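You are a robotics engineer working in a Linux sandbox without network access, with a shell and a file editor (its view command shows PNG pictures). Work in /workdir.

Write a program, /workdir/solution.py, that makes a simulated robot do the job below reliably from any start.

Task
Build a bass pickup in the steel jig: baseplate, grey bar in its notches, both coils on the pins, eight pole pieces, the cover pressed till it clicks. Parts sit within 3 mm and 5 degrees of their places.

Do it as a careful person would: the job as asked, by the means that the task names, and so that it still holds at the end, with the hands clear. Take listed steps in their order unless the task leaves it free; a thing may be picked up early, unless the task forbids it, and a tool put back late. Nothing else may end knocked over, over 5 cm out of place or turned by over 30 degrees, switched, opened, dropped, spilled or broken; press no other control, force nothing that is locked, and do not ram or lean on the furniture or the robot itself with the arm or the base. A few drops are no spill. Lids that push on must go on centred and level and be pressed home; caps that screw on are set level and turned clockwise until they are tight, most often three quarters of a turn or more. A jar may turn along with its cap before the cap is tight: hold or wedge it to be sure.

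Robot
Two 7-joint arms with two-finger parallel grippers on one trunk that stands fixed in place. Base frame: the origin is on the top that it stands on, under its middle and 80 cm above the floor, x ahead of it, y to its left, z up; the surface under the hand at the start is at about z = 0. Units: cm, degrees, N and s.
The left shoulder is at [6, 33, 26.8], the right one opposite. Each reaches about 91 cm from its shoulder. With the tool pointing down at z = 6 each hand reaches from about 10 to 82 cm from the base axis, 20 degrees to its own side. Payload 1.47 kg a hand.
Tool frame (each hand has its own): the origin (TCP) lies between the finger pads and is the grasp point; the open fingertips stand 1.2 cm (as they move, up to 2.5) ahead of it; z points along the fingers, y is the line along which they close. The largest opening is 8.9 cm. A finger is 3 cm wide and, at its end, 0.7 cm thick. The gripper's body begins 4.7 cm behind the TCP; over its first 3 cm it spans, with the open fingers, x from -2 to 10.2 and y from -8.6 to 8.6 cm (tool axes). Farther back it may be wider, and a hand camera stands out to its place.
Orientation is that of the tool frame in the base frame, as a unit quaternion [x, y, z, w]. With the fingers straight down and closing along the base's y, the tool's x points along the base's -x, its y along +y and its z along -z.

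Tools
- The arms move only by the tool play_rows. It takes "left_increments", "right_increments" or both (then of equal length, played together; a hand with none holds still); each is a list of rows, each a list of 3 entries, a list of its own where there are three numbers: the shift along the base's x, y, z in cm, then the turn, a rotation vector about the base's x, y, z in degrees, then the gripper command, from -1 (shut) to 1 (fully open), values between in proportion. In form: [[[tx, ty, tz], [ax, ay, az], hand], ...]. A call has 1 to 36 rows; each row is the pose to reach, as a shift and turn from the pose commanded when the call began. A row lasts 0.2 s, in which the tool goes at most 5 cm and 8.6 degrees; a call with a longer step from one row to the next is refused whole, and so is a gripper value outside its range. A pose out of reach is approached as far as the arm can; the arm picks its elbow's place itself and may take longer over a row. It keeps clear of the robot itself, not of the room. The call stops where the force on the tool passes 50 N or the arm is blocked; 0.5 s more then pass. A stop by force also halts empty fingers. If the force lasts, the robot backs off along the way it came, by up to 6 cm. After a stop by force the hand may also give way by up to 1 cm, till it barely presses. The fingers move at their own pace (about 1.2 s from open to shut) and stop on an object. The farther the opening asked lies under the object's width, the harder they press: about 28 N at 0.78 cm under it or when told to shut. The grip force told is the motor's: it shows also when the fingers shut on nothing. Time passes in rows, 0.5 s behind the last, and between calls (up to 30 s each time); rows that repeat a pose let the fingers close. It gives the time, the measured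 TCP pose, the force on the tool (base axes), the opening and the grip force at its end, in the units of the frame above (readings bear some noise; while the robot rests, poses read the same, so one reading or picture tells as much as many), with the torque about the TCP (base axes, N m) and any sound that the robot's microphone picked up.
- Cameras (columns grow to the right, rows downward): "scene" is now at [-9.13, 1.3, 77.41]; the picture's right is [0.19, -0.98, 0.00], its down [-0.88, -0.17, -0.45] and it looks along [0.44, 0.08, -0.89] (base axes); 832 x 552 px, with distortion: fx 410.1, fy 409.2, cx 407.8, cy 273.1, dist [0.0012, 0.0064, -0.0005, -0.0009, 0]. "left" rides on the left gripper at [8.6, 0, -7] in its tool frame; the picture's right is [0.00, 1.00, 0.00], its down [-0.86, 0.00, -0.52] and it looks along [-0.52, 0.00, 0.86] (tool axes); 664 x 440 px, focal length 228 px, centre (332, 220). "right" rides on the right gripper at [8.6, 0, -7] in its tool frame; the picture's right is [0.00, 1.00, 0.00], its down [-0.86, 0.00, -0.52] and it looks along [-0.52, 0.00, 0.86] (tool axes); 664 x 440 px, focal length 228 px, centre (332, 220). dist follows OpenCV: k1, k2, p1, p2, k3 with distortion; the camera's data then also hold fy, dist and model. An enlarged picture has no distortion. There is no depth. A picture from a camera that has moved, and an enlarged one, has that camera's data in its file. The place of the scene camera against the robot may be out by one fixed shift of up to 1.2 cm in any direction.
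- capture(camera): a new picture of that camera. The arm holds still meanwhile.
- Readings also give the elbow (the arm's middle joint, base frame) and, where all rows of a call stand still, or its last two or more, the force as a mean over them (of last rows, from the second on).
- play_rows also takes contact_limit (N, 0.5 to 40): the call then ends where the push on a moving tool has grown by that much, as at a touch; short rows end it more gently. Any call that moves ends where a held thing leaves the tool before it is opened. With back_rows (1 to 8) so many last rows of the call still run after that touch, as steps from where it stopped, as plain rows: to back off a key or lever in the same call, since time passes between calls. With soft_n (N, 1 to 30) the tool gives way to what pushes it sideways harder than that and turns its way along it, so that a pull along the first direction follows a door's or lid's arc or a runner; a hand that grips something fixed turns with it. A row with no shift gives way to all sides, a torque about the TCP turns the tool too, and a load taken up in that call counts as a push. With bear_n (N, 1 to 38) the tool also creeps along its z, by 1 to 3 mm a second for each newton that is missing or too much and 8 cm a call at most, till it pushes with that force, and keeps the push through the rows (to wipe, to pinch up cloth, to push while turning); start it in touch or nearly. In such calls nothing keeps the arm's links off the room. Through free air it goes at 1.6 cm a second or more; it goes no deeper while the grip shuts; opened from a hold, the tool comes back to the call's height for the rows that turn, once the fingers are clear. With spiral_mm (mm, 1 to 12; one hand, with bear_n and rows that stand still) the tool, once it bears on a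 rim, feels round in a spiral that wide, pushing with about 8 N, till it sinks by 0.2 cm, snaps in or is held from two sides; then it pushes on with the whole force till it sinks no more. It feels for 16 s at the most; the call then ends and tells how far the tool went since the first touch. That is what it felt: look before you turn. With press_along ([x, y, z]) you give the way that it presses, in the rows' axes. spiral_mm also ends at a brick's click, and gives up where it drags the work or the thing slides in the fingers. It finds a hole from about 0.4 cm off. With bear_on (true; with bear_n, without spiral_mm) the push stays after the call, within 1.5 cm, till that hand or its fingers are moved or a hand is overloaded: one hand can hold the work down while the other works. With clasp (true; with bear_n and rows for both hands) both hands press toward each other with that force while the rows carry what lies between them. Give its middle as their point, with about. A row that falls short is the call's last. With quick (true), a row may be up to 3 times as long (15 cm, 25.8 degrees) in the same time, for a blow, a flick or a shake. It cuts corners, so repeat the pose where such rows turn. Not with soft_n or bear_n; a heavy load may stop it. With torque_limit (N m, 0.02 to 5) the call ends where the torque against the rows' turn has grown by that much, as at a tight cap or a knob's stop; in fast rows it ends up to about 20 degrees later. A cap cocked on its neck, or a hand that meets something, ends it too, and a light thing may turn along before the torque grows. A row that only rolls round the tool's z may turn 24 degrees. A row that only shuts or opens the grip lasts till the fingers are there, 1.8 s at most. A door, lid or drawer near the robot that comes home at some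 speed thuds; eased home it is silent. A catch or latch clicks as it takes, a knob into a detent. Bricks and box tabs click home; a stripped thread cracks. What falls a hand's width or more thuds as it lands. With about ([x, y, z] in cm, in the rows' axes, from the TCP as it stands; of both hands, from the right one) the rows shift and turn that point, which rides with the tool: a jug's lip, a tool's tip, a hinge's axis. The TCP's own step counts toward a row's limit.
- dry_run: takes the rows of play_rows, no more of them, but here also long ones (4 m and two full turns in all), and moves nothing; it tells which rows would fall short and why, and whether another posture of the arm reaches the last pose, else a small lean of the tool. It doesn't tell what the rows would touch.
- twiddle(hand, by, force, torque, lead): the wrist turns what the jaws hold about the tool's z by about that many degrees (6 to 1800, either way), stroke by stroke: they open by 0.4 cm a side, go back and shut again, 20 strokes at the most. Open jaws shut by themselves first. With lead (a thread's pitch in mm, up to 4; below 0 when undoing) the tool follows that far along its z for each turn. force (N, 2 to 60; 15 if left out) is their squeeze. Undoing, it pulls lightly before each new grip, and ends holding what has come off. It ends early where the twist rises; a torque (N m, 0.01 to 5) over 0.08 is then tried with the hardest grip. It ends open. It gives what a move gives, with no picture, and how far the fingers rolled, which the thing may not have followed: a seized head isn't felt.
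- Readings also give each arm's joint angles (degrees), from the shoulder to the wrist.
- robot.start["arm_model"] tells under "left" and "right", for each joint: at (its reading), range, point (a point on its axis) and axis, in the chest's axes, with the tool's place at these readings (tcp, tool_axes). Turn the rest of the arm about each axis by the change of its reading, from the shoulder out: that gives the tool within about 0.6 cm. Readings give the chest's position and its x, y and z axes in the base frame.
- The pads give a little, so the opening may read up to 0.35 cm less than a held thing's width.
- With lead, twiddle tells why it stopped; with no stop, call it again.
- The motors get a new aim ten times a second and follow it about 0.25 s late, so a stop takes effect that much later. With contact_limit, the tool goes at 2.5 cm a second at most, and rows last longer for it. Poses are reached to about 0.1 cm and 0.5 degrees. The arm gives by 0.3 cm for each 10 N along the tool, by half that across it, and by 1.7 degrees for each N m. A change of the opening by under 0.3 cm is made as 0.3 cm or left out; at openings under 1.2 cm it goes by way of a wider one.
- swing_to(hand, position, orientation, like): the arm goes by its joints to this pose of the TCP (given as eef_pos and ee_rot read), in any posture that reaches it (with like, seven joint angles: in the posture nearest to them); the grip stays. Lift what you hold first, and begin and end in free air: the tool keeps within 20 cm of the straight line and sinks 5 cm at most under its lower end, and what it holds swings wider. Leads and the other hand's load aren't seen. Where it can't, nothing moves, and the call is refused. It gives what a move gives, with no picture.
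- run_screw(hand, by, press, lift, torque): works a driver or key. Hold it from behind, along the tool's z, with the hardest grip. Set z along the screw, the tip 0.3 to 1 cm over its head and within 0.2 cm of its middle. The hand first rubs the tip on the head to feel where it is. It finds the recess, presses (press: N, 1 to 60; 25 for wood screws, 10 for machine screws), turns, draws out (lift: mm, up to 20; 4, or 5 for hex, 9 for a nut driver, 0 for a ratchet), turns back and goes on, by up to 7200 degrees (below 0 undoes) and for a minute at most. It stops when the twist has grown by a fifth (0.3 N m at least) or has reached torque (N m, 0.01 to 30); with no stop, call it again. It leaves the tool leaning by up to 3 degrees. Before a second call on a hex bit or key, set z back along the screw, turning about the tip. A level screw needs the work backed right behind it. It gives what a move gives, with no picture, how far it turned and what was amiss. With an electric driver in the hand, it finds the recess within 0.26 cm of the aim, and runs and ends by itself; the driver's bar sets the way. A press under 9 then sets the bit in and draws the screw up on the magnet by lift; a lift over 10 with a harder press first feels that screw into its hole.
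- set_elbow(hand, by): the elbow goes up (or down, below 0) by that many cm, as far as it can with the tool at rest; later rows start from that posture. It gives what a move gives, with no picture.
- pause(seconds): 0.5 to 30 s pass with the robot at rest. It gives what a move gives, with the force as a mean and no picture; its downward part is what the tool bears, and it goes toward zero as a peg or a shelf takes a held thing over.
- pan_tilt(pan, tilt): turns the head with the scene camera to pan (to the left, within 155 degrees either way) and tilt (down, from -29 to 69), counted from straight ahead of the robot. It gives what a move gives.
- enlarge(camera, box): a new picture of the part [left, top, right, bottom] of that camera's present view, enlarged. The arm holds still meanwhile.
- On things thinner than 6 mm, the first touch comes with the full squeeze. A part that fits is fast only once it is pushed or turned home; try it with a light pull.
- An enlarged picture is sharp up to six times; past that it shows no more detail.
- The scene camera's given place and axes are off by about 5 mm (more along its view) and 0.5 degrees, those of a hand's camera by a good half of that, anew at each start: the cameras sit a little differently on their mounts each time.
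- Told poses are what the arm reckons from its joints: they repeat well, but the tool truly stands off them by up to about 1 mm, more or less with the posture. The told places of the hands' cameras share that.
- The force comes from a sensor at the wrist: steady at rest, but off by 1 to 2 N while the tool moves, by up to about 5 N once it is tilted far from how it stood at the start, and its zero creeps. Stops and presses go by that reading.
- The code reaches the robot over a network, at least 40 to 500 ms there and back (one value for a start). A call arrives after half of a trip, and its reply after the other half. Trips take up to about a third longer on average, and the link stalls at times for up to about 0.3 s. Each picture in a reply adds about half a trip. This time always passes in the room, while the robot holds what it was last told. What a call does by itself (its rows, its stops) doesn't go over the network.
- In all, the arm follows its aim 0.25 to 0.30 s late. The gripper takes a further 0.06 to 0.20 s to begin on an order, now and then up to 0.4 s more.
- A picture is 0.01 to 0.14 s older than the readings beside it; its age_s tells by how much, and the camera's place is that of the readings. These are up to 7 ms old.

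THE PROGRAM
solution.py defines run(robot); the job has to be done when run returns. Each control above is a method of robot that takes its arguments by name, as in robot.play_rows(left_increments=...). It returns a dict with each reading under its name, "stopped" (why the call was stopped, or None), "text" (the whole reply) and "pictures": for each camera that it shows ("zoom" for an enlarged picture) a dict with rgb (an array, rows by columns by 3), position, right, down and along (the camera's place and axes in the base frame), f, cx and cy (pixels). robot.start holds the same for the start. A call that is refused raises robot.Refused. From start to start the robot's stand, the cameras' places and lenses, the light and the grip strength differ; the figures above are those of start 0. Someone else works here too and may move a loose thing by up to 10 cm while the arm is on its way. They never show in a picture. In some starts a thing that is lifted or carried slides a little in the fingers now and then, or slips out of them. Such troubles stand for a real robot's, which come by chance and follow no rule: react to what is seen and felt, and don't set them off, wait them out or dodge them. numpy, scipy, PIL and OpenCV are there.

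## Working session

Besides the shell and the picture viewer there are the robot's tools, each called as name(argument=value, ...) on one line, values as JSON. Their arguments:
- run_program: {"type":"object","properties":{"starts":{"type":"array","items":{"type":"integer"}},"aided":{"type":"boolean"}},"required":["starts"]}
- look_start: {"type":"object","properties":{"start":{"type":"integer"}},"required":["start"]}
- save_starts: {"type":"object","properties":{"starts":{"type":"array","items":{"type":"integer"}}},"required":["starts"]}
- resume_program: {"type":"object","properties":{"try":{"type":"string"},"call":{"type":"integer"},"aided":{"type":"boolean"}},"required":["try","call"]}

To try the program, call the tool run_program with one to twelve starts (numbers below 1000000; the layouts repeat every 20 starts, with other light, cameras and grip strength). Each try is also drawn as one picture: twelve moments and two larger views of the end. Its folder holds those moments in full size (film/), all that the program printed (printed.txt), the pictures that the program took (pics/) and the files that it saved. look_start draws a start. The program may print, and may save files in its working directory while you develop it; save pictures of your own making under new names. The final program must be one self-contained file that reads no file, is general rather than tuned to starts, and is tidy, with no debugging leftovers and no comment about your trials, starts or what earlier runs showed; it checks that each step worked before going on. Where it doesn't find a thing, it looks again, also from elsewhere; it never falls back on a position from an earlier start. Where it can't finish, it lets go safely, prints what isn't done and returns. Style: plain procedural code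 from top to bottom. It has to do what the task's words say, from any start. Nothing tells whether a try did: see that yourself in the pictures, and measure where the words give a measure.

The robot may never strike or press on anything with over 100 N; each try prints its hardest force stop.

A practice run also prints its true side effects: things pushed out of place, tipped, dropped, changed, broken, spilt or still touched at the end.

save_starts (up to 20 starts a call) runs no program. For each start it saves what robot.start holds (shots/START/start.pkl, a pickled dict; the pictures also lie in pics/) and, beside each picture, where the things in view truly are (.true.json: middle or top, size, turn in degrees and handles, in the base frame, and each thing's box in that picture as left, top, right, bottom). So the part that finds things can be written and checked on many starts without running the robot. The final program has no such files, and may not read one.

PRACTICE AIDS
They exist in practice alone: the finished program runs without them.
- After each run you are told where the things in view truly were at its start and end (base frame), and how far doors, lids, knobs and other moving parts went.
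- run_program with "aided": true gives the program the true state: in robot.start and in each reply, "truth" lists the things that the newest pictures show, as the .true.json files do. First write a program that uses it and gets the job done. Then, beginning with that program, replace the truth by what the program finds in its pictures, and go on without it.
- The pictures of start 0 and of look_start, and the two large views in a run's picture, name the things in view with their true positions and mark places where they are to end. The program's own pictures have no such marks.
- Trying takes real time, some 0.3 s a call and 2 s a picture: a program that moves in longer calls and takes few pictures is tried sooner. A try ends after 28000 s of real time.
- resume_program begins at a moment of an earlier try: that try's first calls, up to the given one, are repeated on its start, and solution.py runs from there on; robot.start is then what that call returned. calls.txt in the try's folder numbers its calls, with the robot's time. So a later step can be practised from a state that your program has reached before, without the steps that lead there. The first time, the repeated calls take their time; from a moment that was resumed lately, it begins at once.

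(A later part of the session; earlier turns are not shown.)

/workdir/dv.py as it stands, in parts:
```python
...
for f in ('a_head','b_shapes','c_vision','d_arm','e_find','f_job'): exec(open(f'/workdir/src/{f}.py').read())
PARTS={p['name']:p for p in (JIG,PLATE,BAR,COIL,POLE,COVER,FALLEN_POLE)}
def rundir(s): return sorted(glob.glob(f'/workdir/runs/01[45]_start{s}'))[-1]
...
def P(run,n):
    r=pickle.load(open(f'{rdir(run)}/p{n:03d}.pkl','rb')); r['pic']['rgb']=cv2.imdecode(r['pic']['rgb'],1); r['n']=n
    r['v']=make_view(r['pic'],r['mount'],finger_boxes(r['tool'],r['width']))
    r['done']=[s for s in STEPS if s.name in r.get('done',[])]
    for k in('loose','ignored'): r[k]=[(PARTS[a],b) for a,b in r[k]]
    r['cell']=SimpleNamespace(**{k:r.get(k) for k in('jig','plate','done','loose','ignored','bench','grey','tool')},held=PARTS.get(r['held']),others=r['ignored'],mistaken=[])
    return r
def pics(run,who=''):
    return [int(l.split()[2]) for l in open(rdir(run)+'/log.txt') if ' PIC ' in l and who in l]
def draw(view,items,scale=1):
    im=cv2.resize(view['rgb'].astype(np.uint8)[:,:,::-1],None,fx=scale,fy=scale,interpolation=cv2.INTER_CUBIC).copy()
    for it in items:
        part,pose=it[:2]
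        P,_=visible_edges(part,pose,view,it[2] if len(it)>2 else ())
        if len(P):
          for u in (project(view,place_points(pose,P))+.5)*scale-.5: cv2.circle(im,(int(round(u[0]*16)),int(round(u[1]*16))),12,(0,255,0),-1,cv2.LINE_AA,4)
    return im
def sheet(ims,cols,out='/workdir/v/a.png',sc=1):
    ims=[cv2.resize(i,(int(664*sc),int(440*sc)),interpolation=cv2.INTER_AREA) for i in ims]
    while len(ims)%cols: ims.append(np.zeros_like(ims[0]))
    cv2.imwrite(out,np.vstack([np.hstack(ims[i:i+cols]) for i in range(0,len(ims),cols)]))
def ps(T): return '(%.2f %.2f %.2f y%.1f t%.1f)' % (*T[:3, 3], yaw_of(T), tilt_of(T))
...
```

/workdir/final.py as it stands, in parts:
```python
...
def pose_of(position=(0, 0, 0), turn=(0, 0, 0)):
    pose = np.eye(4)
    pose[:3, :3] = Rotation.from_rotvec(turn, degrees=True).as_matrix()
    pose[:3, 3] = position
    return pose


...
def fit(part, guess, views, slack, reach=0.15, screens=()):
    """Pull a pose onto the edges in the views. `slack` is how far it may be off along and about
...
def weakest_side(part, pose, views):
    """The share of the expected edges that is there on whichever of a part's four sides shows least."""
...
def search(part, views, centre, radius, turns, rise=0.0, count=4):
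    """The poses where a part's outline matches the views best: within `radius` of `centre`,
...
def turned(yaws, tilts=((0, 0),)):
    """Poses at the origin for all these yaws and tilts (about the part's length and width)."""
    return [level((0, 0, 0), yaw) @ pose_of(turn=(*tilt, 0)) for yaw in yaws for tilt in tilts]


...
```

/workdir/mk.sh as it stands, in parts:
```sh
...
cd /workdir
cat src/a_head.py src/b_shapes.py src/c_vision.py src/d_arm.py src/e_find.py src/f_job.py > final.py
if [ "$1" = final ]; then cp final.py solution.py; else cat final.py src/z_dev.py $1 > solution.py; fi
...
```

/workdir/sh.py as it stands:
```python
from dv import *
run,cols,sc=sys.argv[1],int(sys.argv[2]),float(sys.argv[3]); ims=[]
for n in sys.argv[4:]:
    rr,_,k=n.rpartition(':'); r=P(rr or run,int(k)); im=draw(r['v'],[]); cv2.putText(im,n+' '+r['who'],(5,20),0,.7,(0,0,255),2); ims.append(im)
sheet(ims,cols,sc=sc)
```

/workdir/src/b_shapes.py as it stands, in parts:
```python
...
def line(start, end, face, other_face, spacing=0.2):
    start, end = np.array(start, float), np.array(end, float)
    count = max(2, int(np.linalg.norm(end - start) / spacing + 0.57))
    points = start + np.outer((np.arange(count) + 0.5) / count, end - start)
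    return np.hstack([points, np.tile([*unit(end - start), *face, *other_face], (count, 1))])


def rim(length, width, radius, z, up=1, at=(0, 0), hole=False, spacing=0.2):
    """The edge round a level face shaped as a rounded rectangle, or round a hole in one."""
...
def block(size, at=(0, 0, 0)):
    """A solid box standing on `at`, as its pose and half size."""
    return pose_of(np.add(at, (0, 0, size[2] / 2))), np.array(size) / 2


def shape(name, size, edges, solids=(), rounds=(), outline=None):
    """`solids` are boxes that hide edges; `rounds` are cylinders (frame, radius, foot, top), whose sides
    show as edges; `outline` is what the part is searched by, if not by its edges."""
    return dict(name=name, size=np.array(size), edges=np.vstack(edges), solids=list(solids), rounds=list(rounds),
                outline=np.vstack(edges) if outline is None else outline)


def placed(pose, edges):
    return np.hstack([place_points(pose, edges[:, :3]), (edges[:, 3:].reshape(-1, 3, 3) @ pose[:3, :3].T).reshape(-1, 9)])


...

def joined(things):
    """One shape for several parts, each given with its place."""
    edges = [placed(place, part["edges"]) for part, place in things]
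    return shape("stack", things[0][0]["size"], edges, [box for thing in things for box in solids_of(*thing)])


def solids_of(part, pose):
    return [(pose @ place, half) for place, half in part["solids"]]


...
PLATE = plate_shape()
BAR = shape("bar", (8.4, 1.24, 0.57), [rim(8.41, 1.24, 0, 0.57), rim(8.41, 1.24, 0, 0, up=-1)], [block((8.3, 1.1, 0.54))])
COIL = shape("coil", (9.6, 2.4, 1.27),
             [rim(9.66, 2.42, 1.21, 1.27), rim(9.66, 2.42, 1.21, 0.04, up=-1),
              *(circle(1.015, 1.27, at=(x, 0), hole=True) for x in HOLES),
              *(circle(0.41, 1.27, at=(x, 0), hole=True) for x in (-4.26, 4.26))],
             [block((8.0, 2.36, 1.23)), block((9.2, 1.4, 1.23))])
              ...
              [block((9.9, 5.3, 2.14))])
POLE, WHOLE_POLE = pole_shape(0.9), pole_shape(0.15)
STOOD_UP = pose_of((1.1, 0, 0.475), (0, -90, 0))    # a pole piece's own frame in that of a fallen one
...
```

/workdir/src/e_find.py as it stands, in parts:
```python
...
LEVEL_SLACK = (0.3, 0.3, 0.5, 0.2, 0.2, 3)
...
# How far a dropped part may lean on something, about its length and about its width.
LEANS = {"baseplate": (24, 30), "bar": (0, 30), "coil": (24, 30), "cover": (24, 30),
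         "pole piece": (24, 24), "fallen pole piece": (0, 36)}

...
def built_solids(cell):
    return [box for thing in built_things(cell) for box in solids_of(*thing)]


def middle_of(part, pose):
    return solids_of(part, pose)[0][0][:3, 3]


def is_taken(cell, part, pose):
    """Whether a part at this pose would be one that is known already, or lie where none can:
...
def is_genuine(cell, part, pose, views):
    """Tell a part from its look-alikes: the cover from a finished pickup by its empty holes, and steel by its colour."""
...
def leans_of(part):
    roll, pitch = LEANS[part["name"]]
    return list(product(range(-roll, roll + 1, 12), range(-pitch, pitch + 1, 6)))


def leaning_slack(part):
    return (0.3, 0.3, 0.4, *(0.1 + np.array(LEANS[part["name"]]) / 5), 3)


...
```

View /workdir/v/a.png

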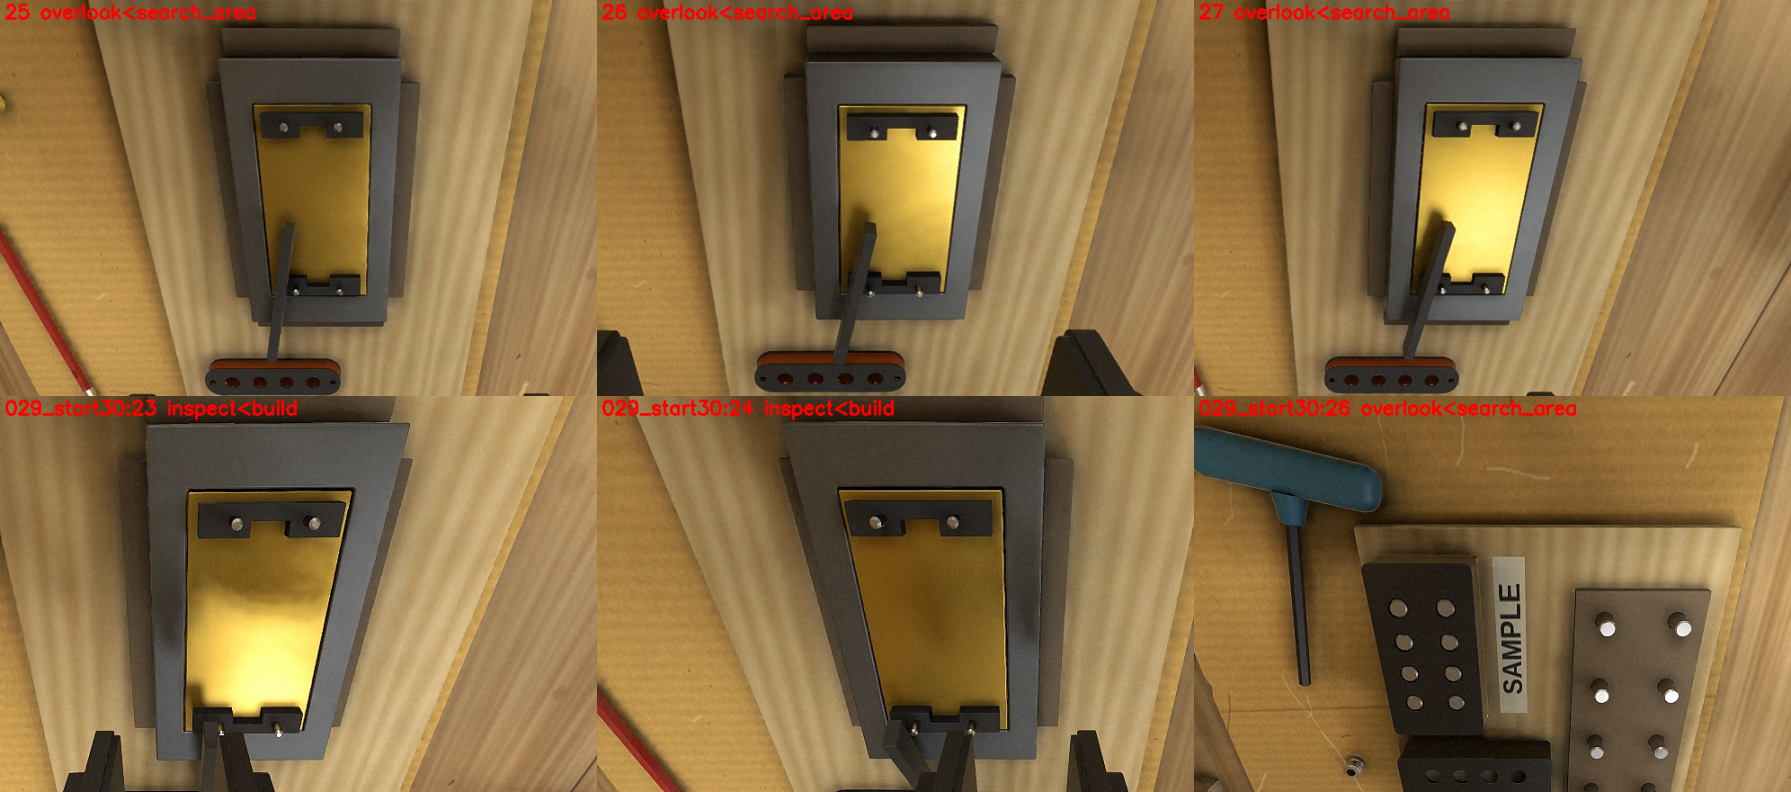

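```bash
cd /workdir && r=029_start29; awk '/DROPPED/{f=1} f' runs/$r/log.txt | grep -v '^[0-9]*    \.' | grep -v 'FAKE\|PIC.*overlook\|  pole ' | head -90 | cut -c1-150; grep -n 'force\|blocked' runs/$r/log.txt | head; grep 'found bar' runs/029_start30/log.txt | head -5
```

```text
180 DROPPED bar 8 14 (29.71 8.62 8.37 y-90.3 t0.3)
183 PIC 23 inspect<build
186 PIC 24 inspect<build
186   fit inspect<build jig 0.88 (28.18 3.45 1.57 y90.0 t0.0) d [-0.02 -0.01  0.  ] [ 0. -0. -0.]
186   best inspect<build stack 0.73 (28.18 3.47 3.37 y90.0 t0.0) d [ 0.    0.01 -0.03] [0. 0. 0.]
186   fit is_seated<is_seated bar 0.20 (28.16 3.48 3.81 y89.7 t0.4) d [-0.02  0.01  0.04] [ 0.4 -0.1 -0.3]
623   found bar 0.62/0.52 (30.60 11.29 3.64 y87.0 t0.0) ok
648   best confirm<confirm bar 0.83 (30.60 11.64 3.75 y89.9 t11.6) d [0.   0.35 0.11] [-11.6   0.9   2.9]
648   found bar 0.83/0.90 (30.60 11.64 3.75 y89.9 t11.6) ok
648 CONFIRM bar weak 0.90 (30.60 11.64 3.75 y89.9 t11.6)
648 CHOSE bar (30.60 11.64 3.75 y89.9 t11.6)
654 PIC 82 look_at<pick
654   best look_at<pick bar 0.82 (30.61 11.64 3.73 y89.8 t11.7) d [ 0.01 -0.   -0.02] [-0.  -0.  -0.1]
660 PIC 83 look_at<pick
660   best look_at<pick bar 0.92 (30.59 11.64 3.76 y89.8 t11.6) d [-0.02 -0.    0.02] [ 0. -0. -0.]
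676 CHOSE bar (34.76 26.45 1.57 y89.9 t0.0)
678 PIC 84 look_at<pick
678   best look_at<pick bar 1.00 (34.79 26.50 1.57 y89.8 t0.0) d [ 0.03  0.04 -0.  ] [-0.  0. -0.]
684 PIC 85 look_at<pick
684   best look_at<pick bar 1.00 (34.80 26.51 1.57 y89.9 t0.0) d [ 0.01  0.01 -0.  ] [-0.  0.  0.]
692 DROPPED bar 12 13 (28.20 3.44 8.30 y-90.0 t0.4)
696 PIC 86 inspect<build
698 PIC 87 inspect<build
698   fit inspect<build jig 0.88 (28.18 3.45 1.59 y90.1 t0.0) d [ 0.   -0.    0.02] [ 0. -0.  0.]
698   best inspect<build stack 0.87 (28.16 3.45 3.40 y90.0 t0.0) d [-0.02 -0.01  0.02] [-0. -0. -0.]
698   fit is_seated<is_seated bar 0.86 (28.15 3.44 3.82 y89.9 t0.9) d [-0.01 -0.02  0.02] [ 0.  -0.9 -0.1]
698 CHOSE coil (31.69 15.96 1.57 y-0.0 t0.0)
703 PIC 88 look_at<pick
703   best look_at<pick coil 0.97 (31.66 15.98 1.57 y-0.0 t0.0) d [-0.03  0.02  0.  ] [ 0.  0. -0.]
709 PIC 89 look_at<pick
709   best look_at<pick coil 0.90 (31.62 15.99 1.58 y-0.1 t0.0) d [-0.04  0.02  0.01] [-0.  0. -0.]
717 DROPPED coil 10 13 (29.44 3.38 9.32 y-90.0 t0.2)
721 PIC 90 inspect<build
723 PIC 91 inspect<build
723   fit inspect<build jig 0.89 (28.20 3.46 1.59 y90.0 t0.0) d [0.02 0.01 0.02] [ 0.   0.  -0.1]
723   best inspect<build stack 0.59 (28.19 3.44 3.40 y90.0 t0.0) d [ 0.01 -0.02  0.  ] [-0. -0. -0.]
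723   fit is_seated<is_seated coil 0.20 (29.51 3.42 4.27 y89.7 t0.3) d [ 0.07 -0.02 -0.12] [ 0.1  0.2 -0.2]
730   found coil 0.63/0.18 (27.66 -2.19 0.15 y-0.2 t0.0) ok
758   best confirm<confirm coil 0.66 (27.77 -2.02 1.44 y-0.2 t19.1) d [0.11 0.18 1.28] [19.2 -0.6  0.1]
758 CONFIRM coil weak 0.21 None
758   found coil 0.90/0.84 (29.63 5.11 4.69 y106.4 t12.0) ok
794   best confirm<confirm coil 0.94 (29.63 5.09 4.74 y106.4 t12.0) d [ 0.01 -0.03  0.05] [-0.1 -0.1 -0. ]
794   found coil 0.94/0.94 (29.63 5.09 4.74 y106.4 t12.0) ok
794 CONFIRM coil weak 0.94 (29.63 5.09 4.74 y106.4 t12.0)
794 CHOSE coil (29.63 5.09 4.74 y106.4 t12.0)
802 PIC 101 look_at<pick
802   best look_at<pick coil 0.96 (29.64 5.12 4.74 y106.4 t12.0) d [0.   0.03 0.01] [ 0. -0.  0.]
808 PIC 102 look_at<pick
808   best look_at<pick coil 0.92 (29.65 5.10 4.74 y106.4 t12.0) d [ 0.01 -0.02 -0.  ] [ 0.  0. -0.]
825 CHOSE coil (26.68 26.52 1.57 y90.0 t0.0)
827 PIC 103 look_at<pick
827   best look_at<pick coil 0.96 (26.71 26.49 1.57 y90.0 t0.0) d [ 0.02 -0.03  0.  ] [ 0. -0.  0.]
833 PIC 104 look_at<pick
833   best look_at<pick coil 0.91 (26.72 26.53 1.58 y90.0 t0.0) d [0.01 0.04 0.01] [ 0. -0. -0.]
839 DROPPED coil 0 13 (27.07 22.61 9.37 y-90.3 t0.3)
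847   found coil 0.98/0.97 (26.78 25.39 1.60 y91.2 t0.1) ok
876   best confirm<confirm coil 0.97 (26.81 25.37 1.66 y91.2 t0.6) d [ 0.03 -0.02  0.06] [-0.1 -0.5  0. ]
876   found coil 0.97/0.99 (26.81 25.37 1.66 y91.2 t0.6) ok
876 CONFIRM coil weak 0.99 (26.81 25.37 1.57 y91.2 t0.0)
876 CHOSE coil (26.81 25.37 1.57 y91.2 t0.0)
883 PIC 111 look_at<pick
883   best look_at<pick coil 0.96 (26.81 25.41 1.58 y91.2 t0.0) d [0.   0.04 0.  ] [ 0.  0. -0.]
890 PIC 112 look_at<pick
890   best look_at<pick coil 0.89 (26.79 25.45 1.58 y91.2 t0.0) d [-0.02  0.04  0.01] [ 0.  0. -0.]
898 PIC 113 measure_grip<put_in
898   best measure_grip<put_in coil 0.87 (29.54 3.41 6.52 y89.9 t0.3) d [ 0.05  0.02 -0.01] [-0.   0.1  0. ]
904 LOWER first coil True off [-0.03  0.05  0.01] 
908 PIC 114 inspect<build
910 PIC 115 inspect<build
910   fit inspect<build jig 0.90 (28.21 3.44 1.58 y90.0 t0.0) d [ 0.01 -0.02  0.01] [ 0.  0. -0.]
910   best inspect<build stack 0.86 (28.16 3.42 3.39 y90.0 t0.0) d [-0.05  0.   -0.01] [0. 0. 0.]
910   fit is_seated<is_seated coil 0.88 (29.41 3.41 4.40 y90.1 t0.1) d [-0.   -0.02  0.02] [ 0.1 -0.   0.1]
910 CHOSE coil (34.74 26.53 1.57 y90.0 t0.0)
914 PIC 116 look_at<pick
914   best look_at<pick coil 0.95 (34.76 26.52 1.57 y90.1 t0.0) d [ 0.02 -0.    0.  ] [0.  0.  0.1]
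920 PIC 117 look_at<pick
920   best look_at<pick coil 0.90 (34.79 26.57 1.58 y90.1 t0.0) d [0.03 0.05 0.01] [ 0. -0. -0.]
926 DROPPED coil 1 14 (32.92 21.12 9.81 y-89.8 t0.4)
934   found coil 0.98/0.94 (33.61 22.95 1.59 y89.8 t0.1) ok
963   best confirm<confirm coil 0.98 (33.62 22.91 1.65 y89.8 t0.4) d [ 0.01 -0.03  0.07] [-0.2 -0.3  0. ]
963   found coil 0.98/0.98 (33.62 22.91 1.65 y89.8 t0.4) ok
963 CONFIRM coil weak 0.98 (33.62 22.91 1.57 y89.8 t0.0)
963 CHOSE coil (33.62 22.91 1.57 y89.8 t0.0)
970 PIC 124 look_at<pick
970   best look_at<pick coil 0.94 (33.64 22.94 1.58 y89.8 t0.0) d [0.02 0.03 0.  ] [ 0. -0. -0.]
976 PIC 125 look_at<pick
976   best look_at<pick coil 0.92 (33.62 22.98 1.58 y89.8 t0.0) d [-0.02  0.04  0.01] [ 0. -0. -0.]
984 PIC 126 measure_grip<put_in
984   best measure_grip<put_in coil 0.86 (26.90 3.47 6.47 y89.8 t0.1) d [-0.    0.    0.02] [ 0.1  0.1 -0. ]
998 LOWER second coil True off [-0.08 -0.05  0.4 ] SPIRAL from [0.02 0.05 0.76]
27:45    . measure_jig<run  (28.08 3.54 5.73 y89.9 t0.0) w 6.6 F [0.2, -0.6, 0.9] 18 force on the tool changed  [42, 0, 12, 150, 0, 30, -37]
72:122    . lower_into<lower_into  (28.18 3.53 5.97 y89.9 t0.3) w 5.59 F [0.2, 0.0, 0.8] 8 force on the tool changed   [45, 0, 9, 150, 0, 31, -37]
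96:156    . set_aside<fit_part  (34.74 26.49 4.13 y-90.1 t0.2) w 1.24 F [0.0, 0.2, 0.9] 20 force on the tool changed  [139, -27, -114, 138, 138, -39, -32]
256:673    . set_aside<fit_part  (34.77 26.21 4.24 y89.8 t5.7) w 1.24 F [0.4, 0.6, 0.7] 28 force on the tool changed  [10, -9, 5, 163, -10, 28, -66]
337:822    . set_aside<fit_part  (34.74 26.77 4.61 y90.0 t5.2) w 2.4 F [0.0, 0.1, 0.5] 28 force on the tool changed  [12, -11, -2, 165, 11, 25, -90]
384:904    . lower_into<lower_into  (29.37 3.43 7.27 y90.2 t0.4) w 2.4 F [0.3, 0.5, 0.7] 15 force on the tool changed  [22, -1, 30, 147, 1, 34, -39]
439:989    . lower_into<lower_into  (26.92 3.39 8.47 y90.2 t0.3) w 2.4 F [0.3, 0.6, 0.4] 10 force on the tool changed  [25, -6, 30, 150, 5, 36, -38]
465:1029    . lower_into<lower_into  (29.37 0.45 8.18 y90.0 t0.8) w 0.96 F [1.0, 0.2, 0.8] 21 force on the tool changed  [23, 2, 32, 142, -2, 37, -34]
497:1059    . lower_into<lower_into  (26.91 0.40 8.18 y90.2 t0.8) w 0.96 F [0.6, 0.0, 0.4] 19 force on the tool changed  [21, -1, 36, 145, 0, 36, -32]
529:1090    . lower_into<lower_into  (29.47 2.40 8.20 y90.0 t1.6) w 0.96 F [0.3, 0.2, 0.4] 20 force on the tool changed  [17, -1, 36, 145, -2, 36, -36]
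56   found bar 0.95/0.58 (28.18 5.90 1.66 y-0.1 t0.1) FAKE
56   found bar 0.68/0.34 (30.65 -10.85 1.28 y89.9 t0.0) ok
77   found bar 0.93/0.89 (20.77 36.41 2.36 y89.9 t0.0) ok
77   found bar 0.88/0.60 (28.17 21.03 1.75 y-0.2 t0.1) FAKE
196   found bar 0.67/0.30 (34.20 -16.10 2.15 y-0.1 t0.0) FAKE
```

```bash
cd /workdir && grep 'PIC.*overlook' runs/029_start30/log.txt | awk '{print $3}' | tr '\n' ' '; python - <<'EOF'
from dv import *
for n in pics('029_start30','search_area')[::3]:
    r=P('029_start30',n); print(n, r['pose'][:2,3])
EOF
python sh.py 029_start29 3 0.9 25 26 27 79 80 81
```

```text
8 9 10 11 12 13 26 27 28 29 30 31 32 33 34 35 36 37 38 39 40 41 42 43 44 45 46 47 48 49 50 51 52 53 54 55 56 57 58 59 60 61 62 63 64 65 66 67 68 69 70 71 72 73 74 75 76 77 78 79 80 81 82 83 84 85 86 87 88 89 90 91 92 93 94 95 96 97 98 99 100 101 102 103 104 105 106 107 108 109 110 111 112 113 114 115 116 117 118 119 120 121 122 123 124 125 126 127 26 [ 30.646 -10.85 ]
38 [28.179 -6.56 ]
44 [ 28.179 -24.56 ]
47 [46.179 -6.56 ]
50 [14.179 -6.56 ]
53 [ 46.179 -24.56 ]
56 [ 14.179 -24.56 ]
59 [28.179 13.44 ]
62 [46.179 13.44 ]
65 [14.179 13.44 ]
68 [28.179 33.44 ]
71 [46.179 33.44 ]
74 [14.179 33.44 ]
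77 [28.179 51.44 ]
80 [46.179 51.44 ]
83 [14.179 51.44 ]
86 [ 30.646 -10.85 ]
98 [ 36.179 -14.56 ]
107 [ 21.179 -14.56 ]
110 [36.179  3.44 ]
113 [21.179  3.44 ]
116 [36.179 23.44 ]
119 [21.179 23.44 ]
122 [36.179 41.44 ]
125 [21.179 41.44 ]
```

View /workdir/v/a.png

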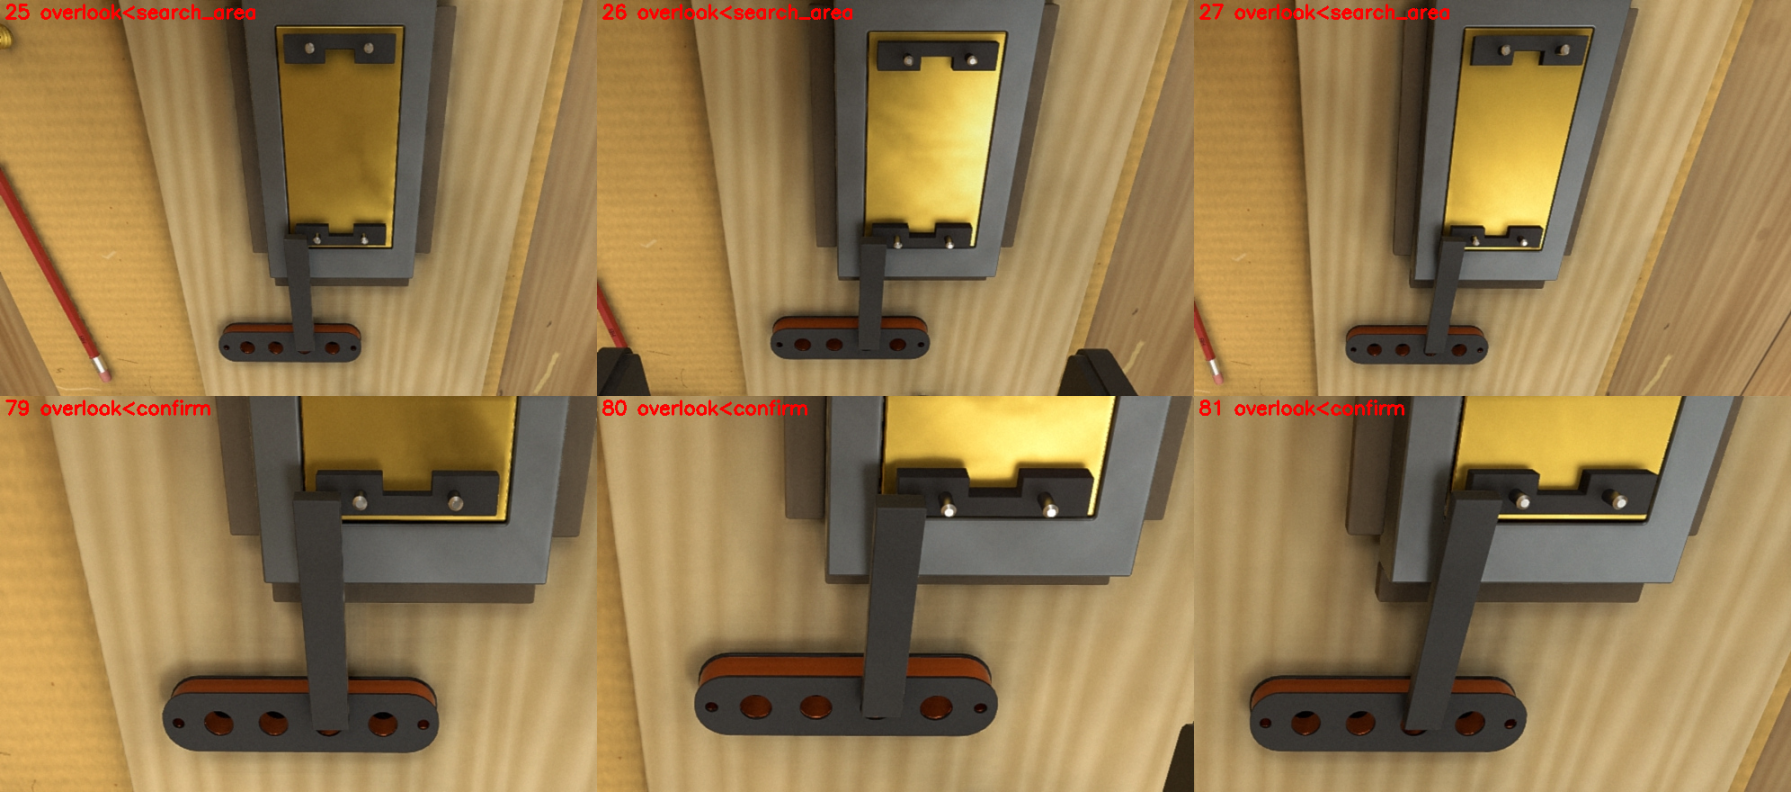

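```bash
cd /workdir && python - <<'EOF'
p='src/b_shapes.py'; s=open(p).read()
s=s.replace('''POLE, WHOLE_POLE = pole_shape''','''BAR_ON_EDGE, COIL_ON_EDGE = on_edge(BAR), on_edge(COIL)
POLE, WHOLE_POLE = pole_shape''')
s=s.replace('''def joined(things):''','''def on_edge(part):
    """A part as it lies on one of its long, narrow sides."""
    length, width, height = part["size"]
    place = pose_of((0, height / 2, width / 2), (90, 0, 0))
    return shape(part["name"] + " on edge", (length, height, width), [placed(place, part["edges"])], solids_of(part, place))


def joined(things):''')
s=s.replace('''BAR = shape("bar", (8.4, 1.24, 0.57), [rim(8.41, 1.24, 0, 0.57), rim(8.41, 1.24, 0, 0, up=-1)], [block((8.3, 1.1, 0.54))])''',
'''BAR = shape("bar", (8.4, 1.24, 0.57),
            [rim(8.41, 1.24, 0, 0.57), rim(8.41, 1.24, 0, 0, up=-1),
             *(line((4.2 * x, 0.62 * y, 0), (4.2 * x, 0.62 * y, 0.57), (x, 0, 0), (0, y, 0)) for x in (-1, 1) for y in (-1, 1))],
            [block((8.3, 1.1, 0.54))])''')
open(p,'w').write(s)
p='src/e_find.py'; s=open(p).read()
s=s.replace('''LEANS = {"baseplate": (24, 30), "bar": (0, 30), "coil": (24, 30), "cover": (24, 30),
         "pole piece": (24, 24), "fallen pole piece": (0, 36)}''','''LEANS = {"baseplate": (24, 30), "bar": (12, 30), "bar on edge": (12, 30), "coil": (24, 30), "coil on edge": (12, 30),
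         "cover": (24, 30), "pole piece": (24, 24), "fallen pole piece": (0, 36)}''')
open(p,'w').write(s)
EOF
sed -i 's/for p in (JIG,PLATE,BAR,COIL,POLE,COVER,FALLEN_POLE)/for p in (JIG,PLATE,BAR,COIL,POLE,COVER,FALLEN_POLE,BAR_ON_EDGE,COIL_ON_EDGE)/' dv.py
cat > t27.py <<'EOF'
from dv import *
cases=[('029_start27',25,(30.3,3.0,5.0)),('029_start27',28,(30.3,3.0,5.0)),('029_start29',25,(30.6,11.64,4.0)),('029_start29',28,(30.6,11.64,4.0)),('029_start30',59,(29.9,20.8,4.3)),('029_start30',116,(29.9,20.8,4.3))]
for run,n,true in cases:
    rs=[P(run,k) for k in range(n,n+3)]; views=[r['v'] for r in rs]; cell=rs[0]['cell']; c=rs[0]['pose'][:3,3]
    print('==',run,n,c)
    for part in (BAR,BAR_ON_EDGE):
      for leaning,radius in ((False,11),(True,7)):
        t0=time.time()
        yaws=range(0,180,5 if leaning else 4)
        turns=turned(yaws,leans_of(part)) if leaning else turned(yaws)
        g=search(part,views,c-(0,0,1.7),radius,turns,7,100); t1=time.time()-t0
        free=[(k,p) for k,p in enumerate(g) if not is_taken(cell,part,p)]
        gen=[(k,p) for k,p in free if is_genuine(cell,BAR,p@pose_of((0,0,part['size'][2]-.57)),views)]
        for lst,nm in ((gen,'gen'),):
            hit=[(j,k,p) for j,(k,p) in enumerate(lst) if np.linalg.norm(middle_of(part,p)-true)<1.2]
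            o=''
            if hit:
                j,k,p=hit[0]; q,s=fit(part,p,views,leaning_slack(part) if leaning else LEVEL_SLACK,0.25,built_solids(cell)); o='rank %d/%d %s -> %s %.2f/%.2f'%(j,k,ps(p),ps(q),s,weakest_side(part,q,views))
            print(' ',part['name'],leaning,'%.0fs'%t1,len(free),len(gen),o)
EOF
python t27.py
```

```text
== 029_start27 25 [28.73   0.21   1.624]
  bar False 19s 68 21 
  bar True 18s 56 25 
  bar on edge False 18s 87 14 rank 3/8 (30.33 3.01 4.51 y80.0 t0.0) -> (30.29 2.96 4.48 y79.2 t0.0) 0.83/0.70
  bar on edge True 17s 77 20 rank 0/11 (30.05 2.74 4.72 y80.6 t13.4) -> (29.96 2.98 4.57 y79.3 t15.5) 0.71/0.21
== 029_start27 28 [28.185 -1.56   1.624]
  bar False 13s 71 21 
  bar True 11s 60 33 
  bar on edge False 13s 87 12 rank 3/9 (30.34 2.98 4.51 y80.0 t0.0) -> (30.27 2.96 4.47 y79.2 t0.0) 0.84/0.79
  bar on edge True 10s 78 13 rank 0/22 (30.11 2.47 5.02 y80.6 t13.4) -> (30.09 2.63 5.15 y80.9 t14.6) 0.59/0.32
== 029_start29 25 [29.69   8.68   1.572]
  bar False 13s 66 27 rank 12/36 (30.56 11.20 3.54 y88.0 t0.0) -> (30.57 11.25 3.48 y88.9 t0.0) 0.63/0.51
  bar True 9s 74 31 rank 10/41 (30.57 11.65 3.47 y90.0 t12.0) -> (30.61 11.62 3.73 y90.0 t11.8) 0.79/0.70
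  bar on edge False 14s 96 11 
  bar on edge True 12s 81 16 
== 029_start29 28 [28.181  3.452  1.572]
  bar False 12s 71 24 
  bar True 13s 68 31 
  bar on edge False 19s 88 9 
  bar on edge True 18s 87 9 
== 029_start30 59 [28.179 13.44   1.62 ]
  bar False 18s 75 26 
  bar True 17s 64 34 
  bar on edge False 18s 90 15 
  bar on edge True 10s 82 16 rank 10/74 (30.10 20.17 4.12 y91.5 t32.3) -> (30.18 20.24 4.02 y92.1 t28.9) 0.62/0.23
== 029_start30 116 [36.179 23.44   1.62 ]
  bar False 19s 87 23 
  bar True 18s 87 19 
  bar on edge False 11s 89 1 
  bar on edge True 12s 90 13 rank 0/50 (29.55 20.42 3.82 y92.7 t26.8) -> (29.82 20.53 3.81 y92.1 t25.3) 0.84/0.46
```

```bash
cd /workdir && cat > t28.py <<'EOF'
from dv import *
ims=[]
for run,n,part in [('029_start29',25,BAR),('029_start30',59,BAR_ON_EDGE),('029_start30',116,BAR_ON_EDGE)]:
    rs=[P(run,k) for k in range(n,n+3)]; views=[r['v'] for r in rs]; cell=rs[0]['cell']; c=rs[0]['pose'][:3,3]
    g=search(part,views,c-(0,0,1.7),7,turned(range(0,180,5),leans_of(part)),7,20)
    print([ps(p) for p in g[:20]])
    ims.append(draw(views[1],[(part,p) for p in g],2)); ims.append(draw(views[1],[],2))
sheet(ims,2,sc=1.3)
EOF
python t28.py
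```

```text
['(24.71 4.00 3.17 y90.0 t12.0)', '(24.71 3.10 3.17 y90.0 t12.0)', '(31.62 2.65 3.17 y90.0 t12.0)', '(24.71 2.20 3.17 y90.0 t12.0)', '(24.71 4.90 3.17 y90.0 t12.0)', '(31.62 3.55 3.17 y90.0 t12.0)', '(31.62 1.75 3.47 y90.0 t12.0)', '(24.57 5.95 3.17 y90.0 t12.0)', '(31.77 4.46 3.17 y90.0 t12.0)', '(31.77 6.10 3.17 y90.0 t12.0)', '(25.17 3.25 4.97 y90.0 t0.0)', '(31.91 4.15 4.97 y85.0 t24.0)', '(26.07 4.00 3.47 y90.0 t12.0)', '(31.91 2.95 4.97 y85.0 t24.0)', '(32.97 1.90 2.87 y90.6 t13.4)', '(24.87 1.75 4.97 y92.7 t26.8)', '(25.92 2.65 3.17 y90.0 t12.0)', '(24.57 6.85 3.17 y90.0 t12.0)', '(32.97 4.60 2.87 y90.0 t12.0)', '(31.91 5.50 4.97 y85.0 t24.0)']
['(28.30 6.52 2.32 y-1.3 t17.0)', '(25.30 12.52 3.22 y90.0 t12.0)', '(28.45 6.37 4.12 y-3.5 t32.3)', '(25.30 14.02 3.22 y90.0 t12.0)', '(28.00 6.67 0.52 y1.3 t17.0)', '(29.20 6.52 1.72 y-3.5 t32.3)', '(29.05 6.37 -0.08 y0.0 t30.0)', '(27.40 6.52 2.32 y3.5 t32.3)', '(29.35 6.37 3.52 y-3.5 t32.3)', '(27.10 6.82 -0.08 y178.5 t32.3)', '(27.55 6.37 4.12 y3.5 t32.3)', '(25.15 14.92 2.32 y90.0 t12.0)', '(23.05 11.62 1.72 y90.0 t12.0)', '(25.45 11.62 3.82 y90.6 t13.4)', '(32.50 11.02 3.82 y90.0 t12.0)', '(23.05 14.77 1.72 y90.0 t12.0)', '(23.05 12.52 1.72 y90.0 t12.0)', '(23.05 13.42 1.72 y90.0 t12.0)', '(29.95 6.37 -0.08 y0.0 t30.0)', '(32.50 12.82 3.82 y90.0 t12.0)']
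['(32.40 16.67 2.92 y90.0 t12.0)', '(32.10 16.82 1.12 y87.3 t26.8)', '(32.40 17.57 2.92 y90.0 t12.0)', '(38.70 21.32 0.52 y88.0 t21.6)', '(38.55 20.42 0.82 y95.0 t18.0)', '(38.70 22.37 0.52 y90.0 t12.0)', '(38.55 19.52 0.52 y95.0 t18.0)', '(38.70 23.27 0.52 y90.0 t12.0)', '(38.70 16.67 0.52 y90.0 t12.0)', '(38.40 16.52 2.32 y90.0 t6.0)', '(38.70 18.32 0.52 y90.0 t12.0)', '(38.70 24.17 0.52 y88.0 t21.6)', '(31.65 25.22 0.82 y0.0 t12.0)', '(33.00 16.82 4.72 y83.0 t21.6)', '(38.70 25.07 0.52 y88.0 t21.6)', '(38.25 30.17 1.42 y90.0 t18.0)', '(38.55 29.27 0.82 y95.0 t18.0)', '(38.70 25.97 0.52 y88.0 t21.6)', '(38.40 19.37 2.32 y90.0 t18.0)', '(38.55 28.07 0.52 y95.0 t18.0)']
```

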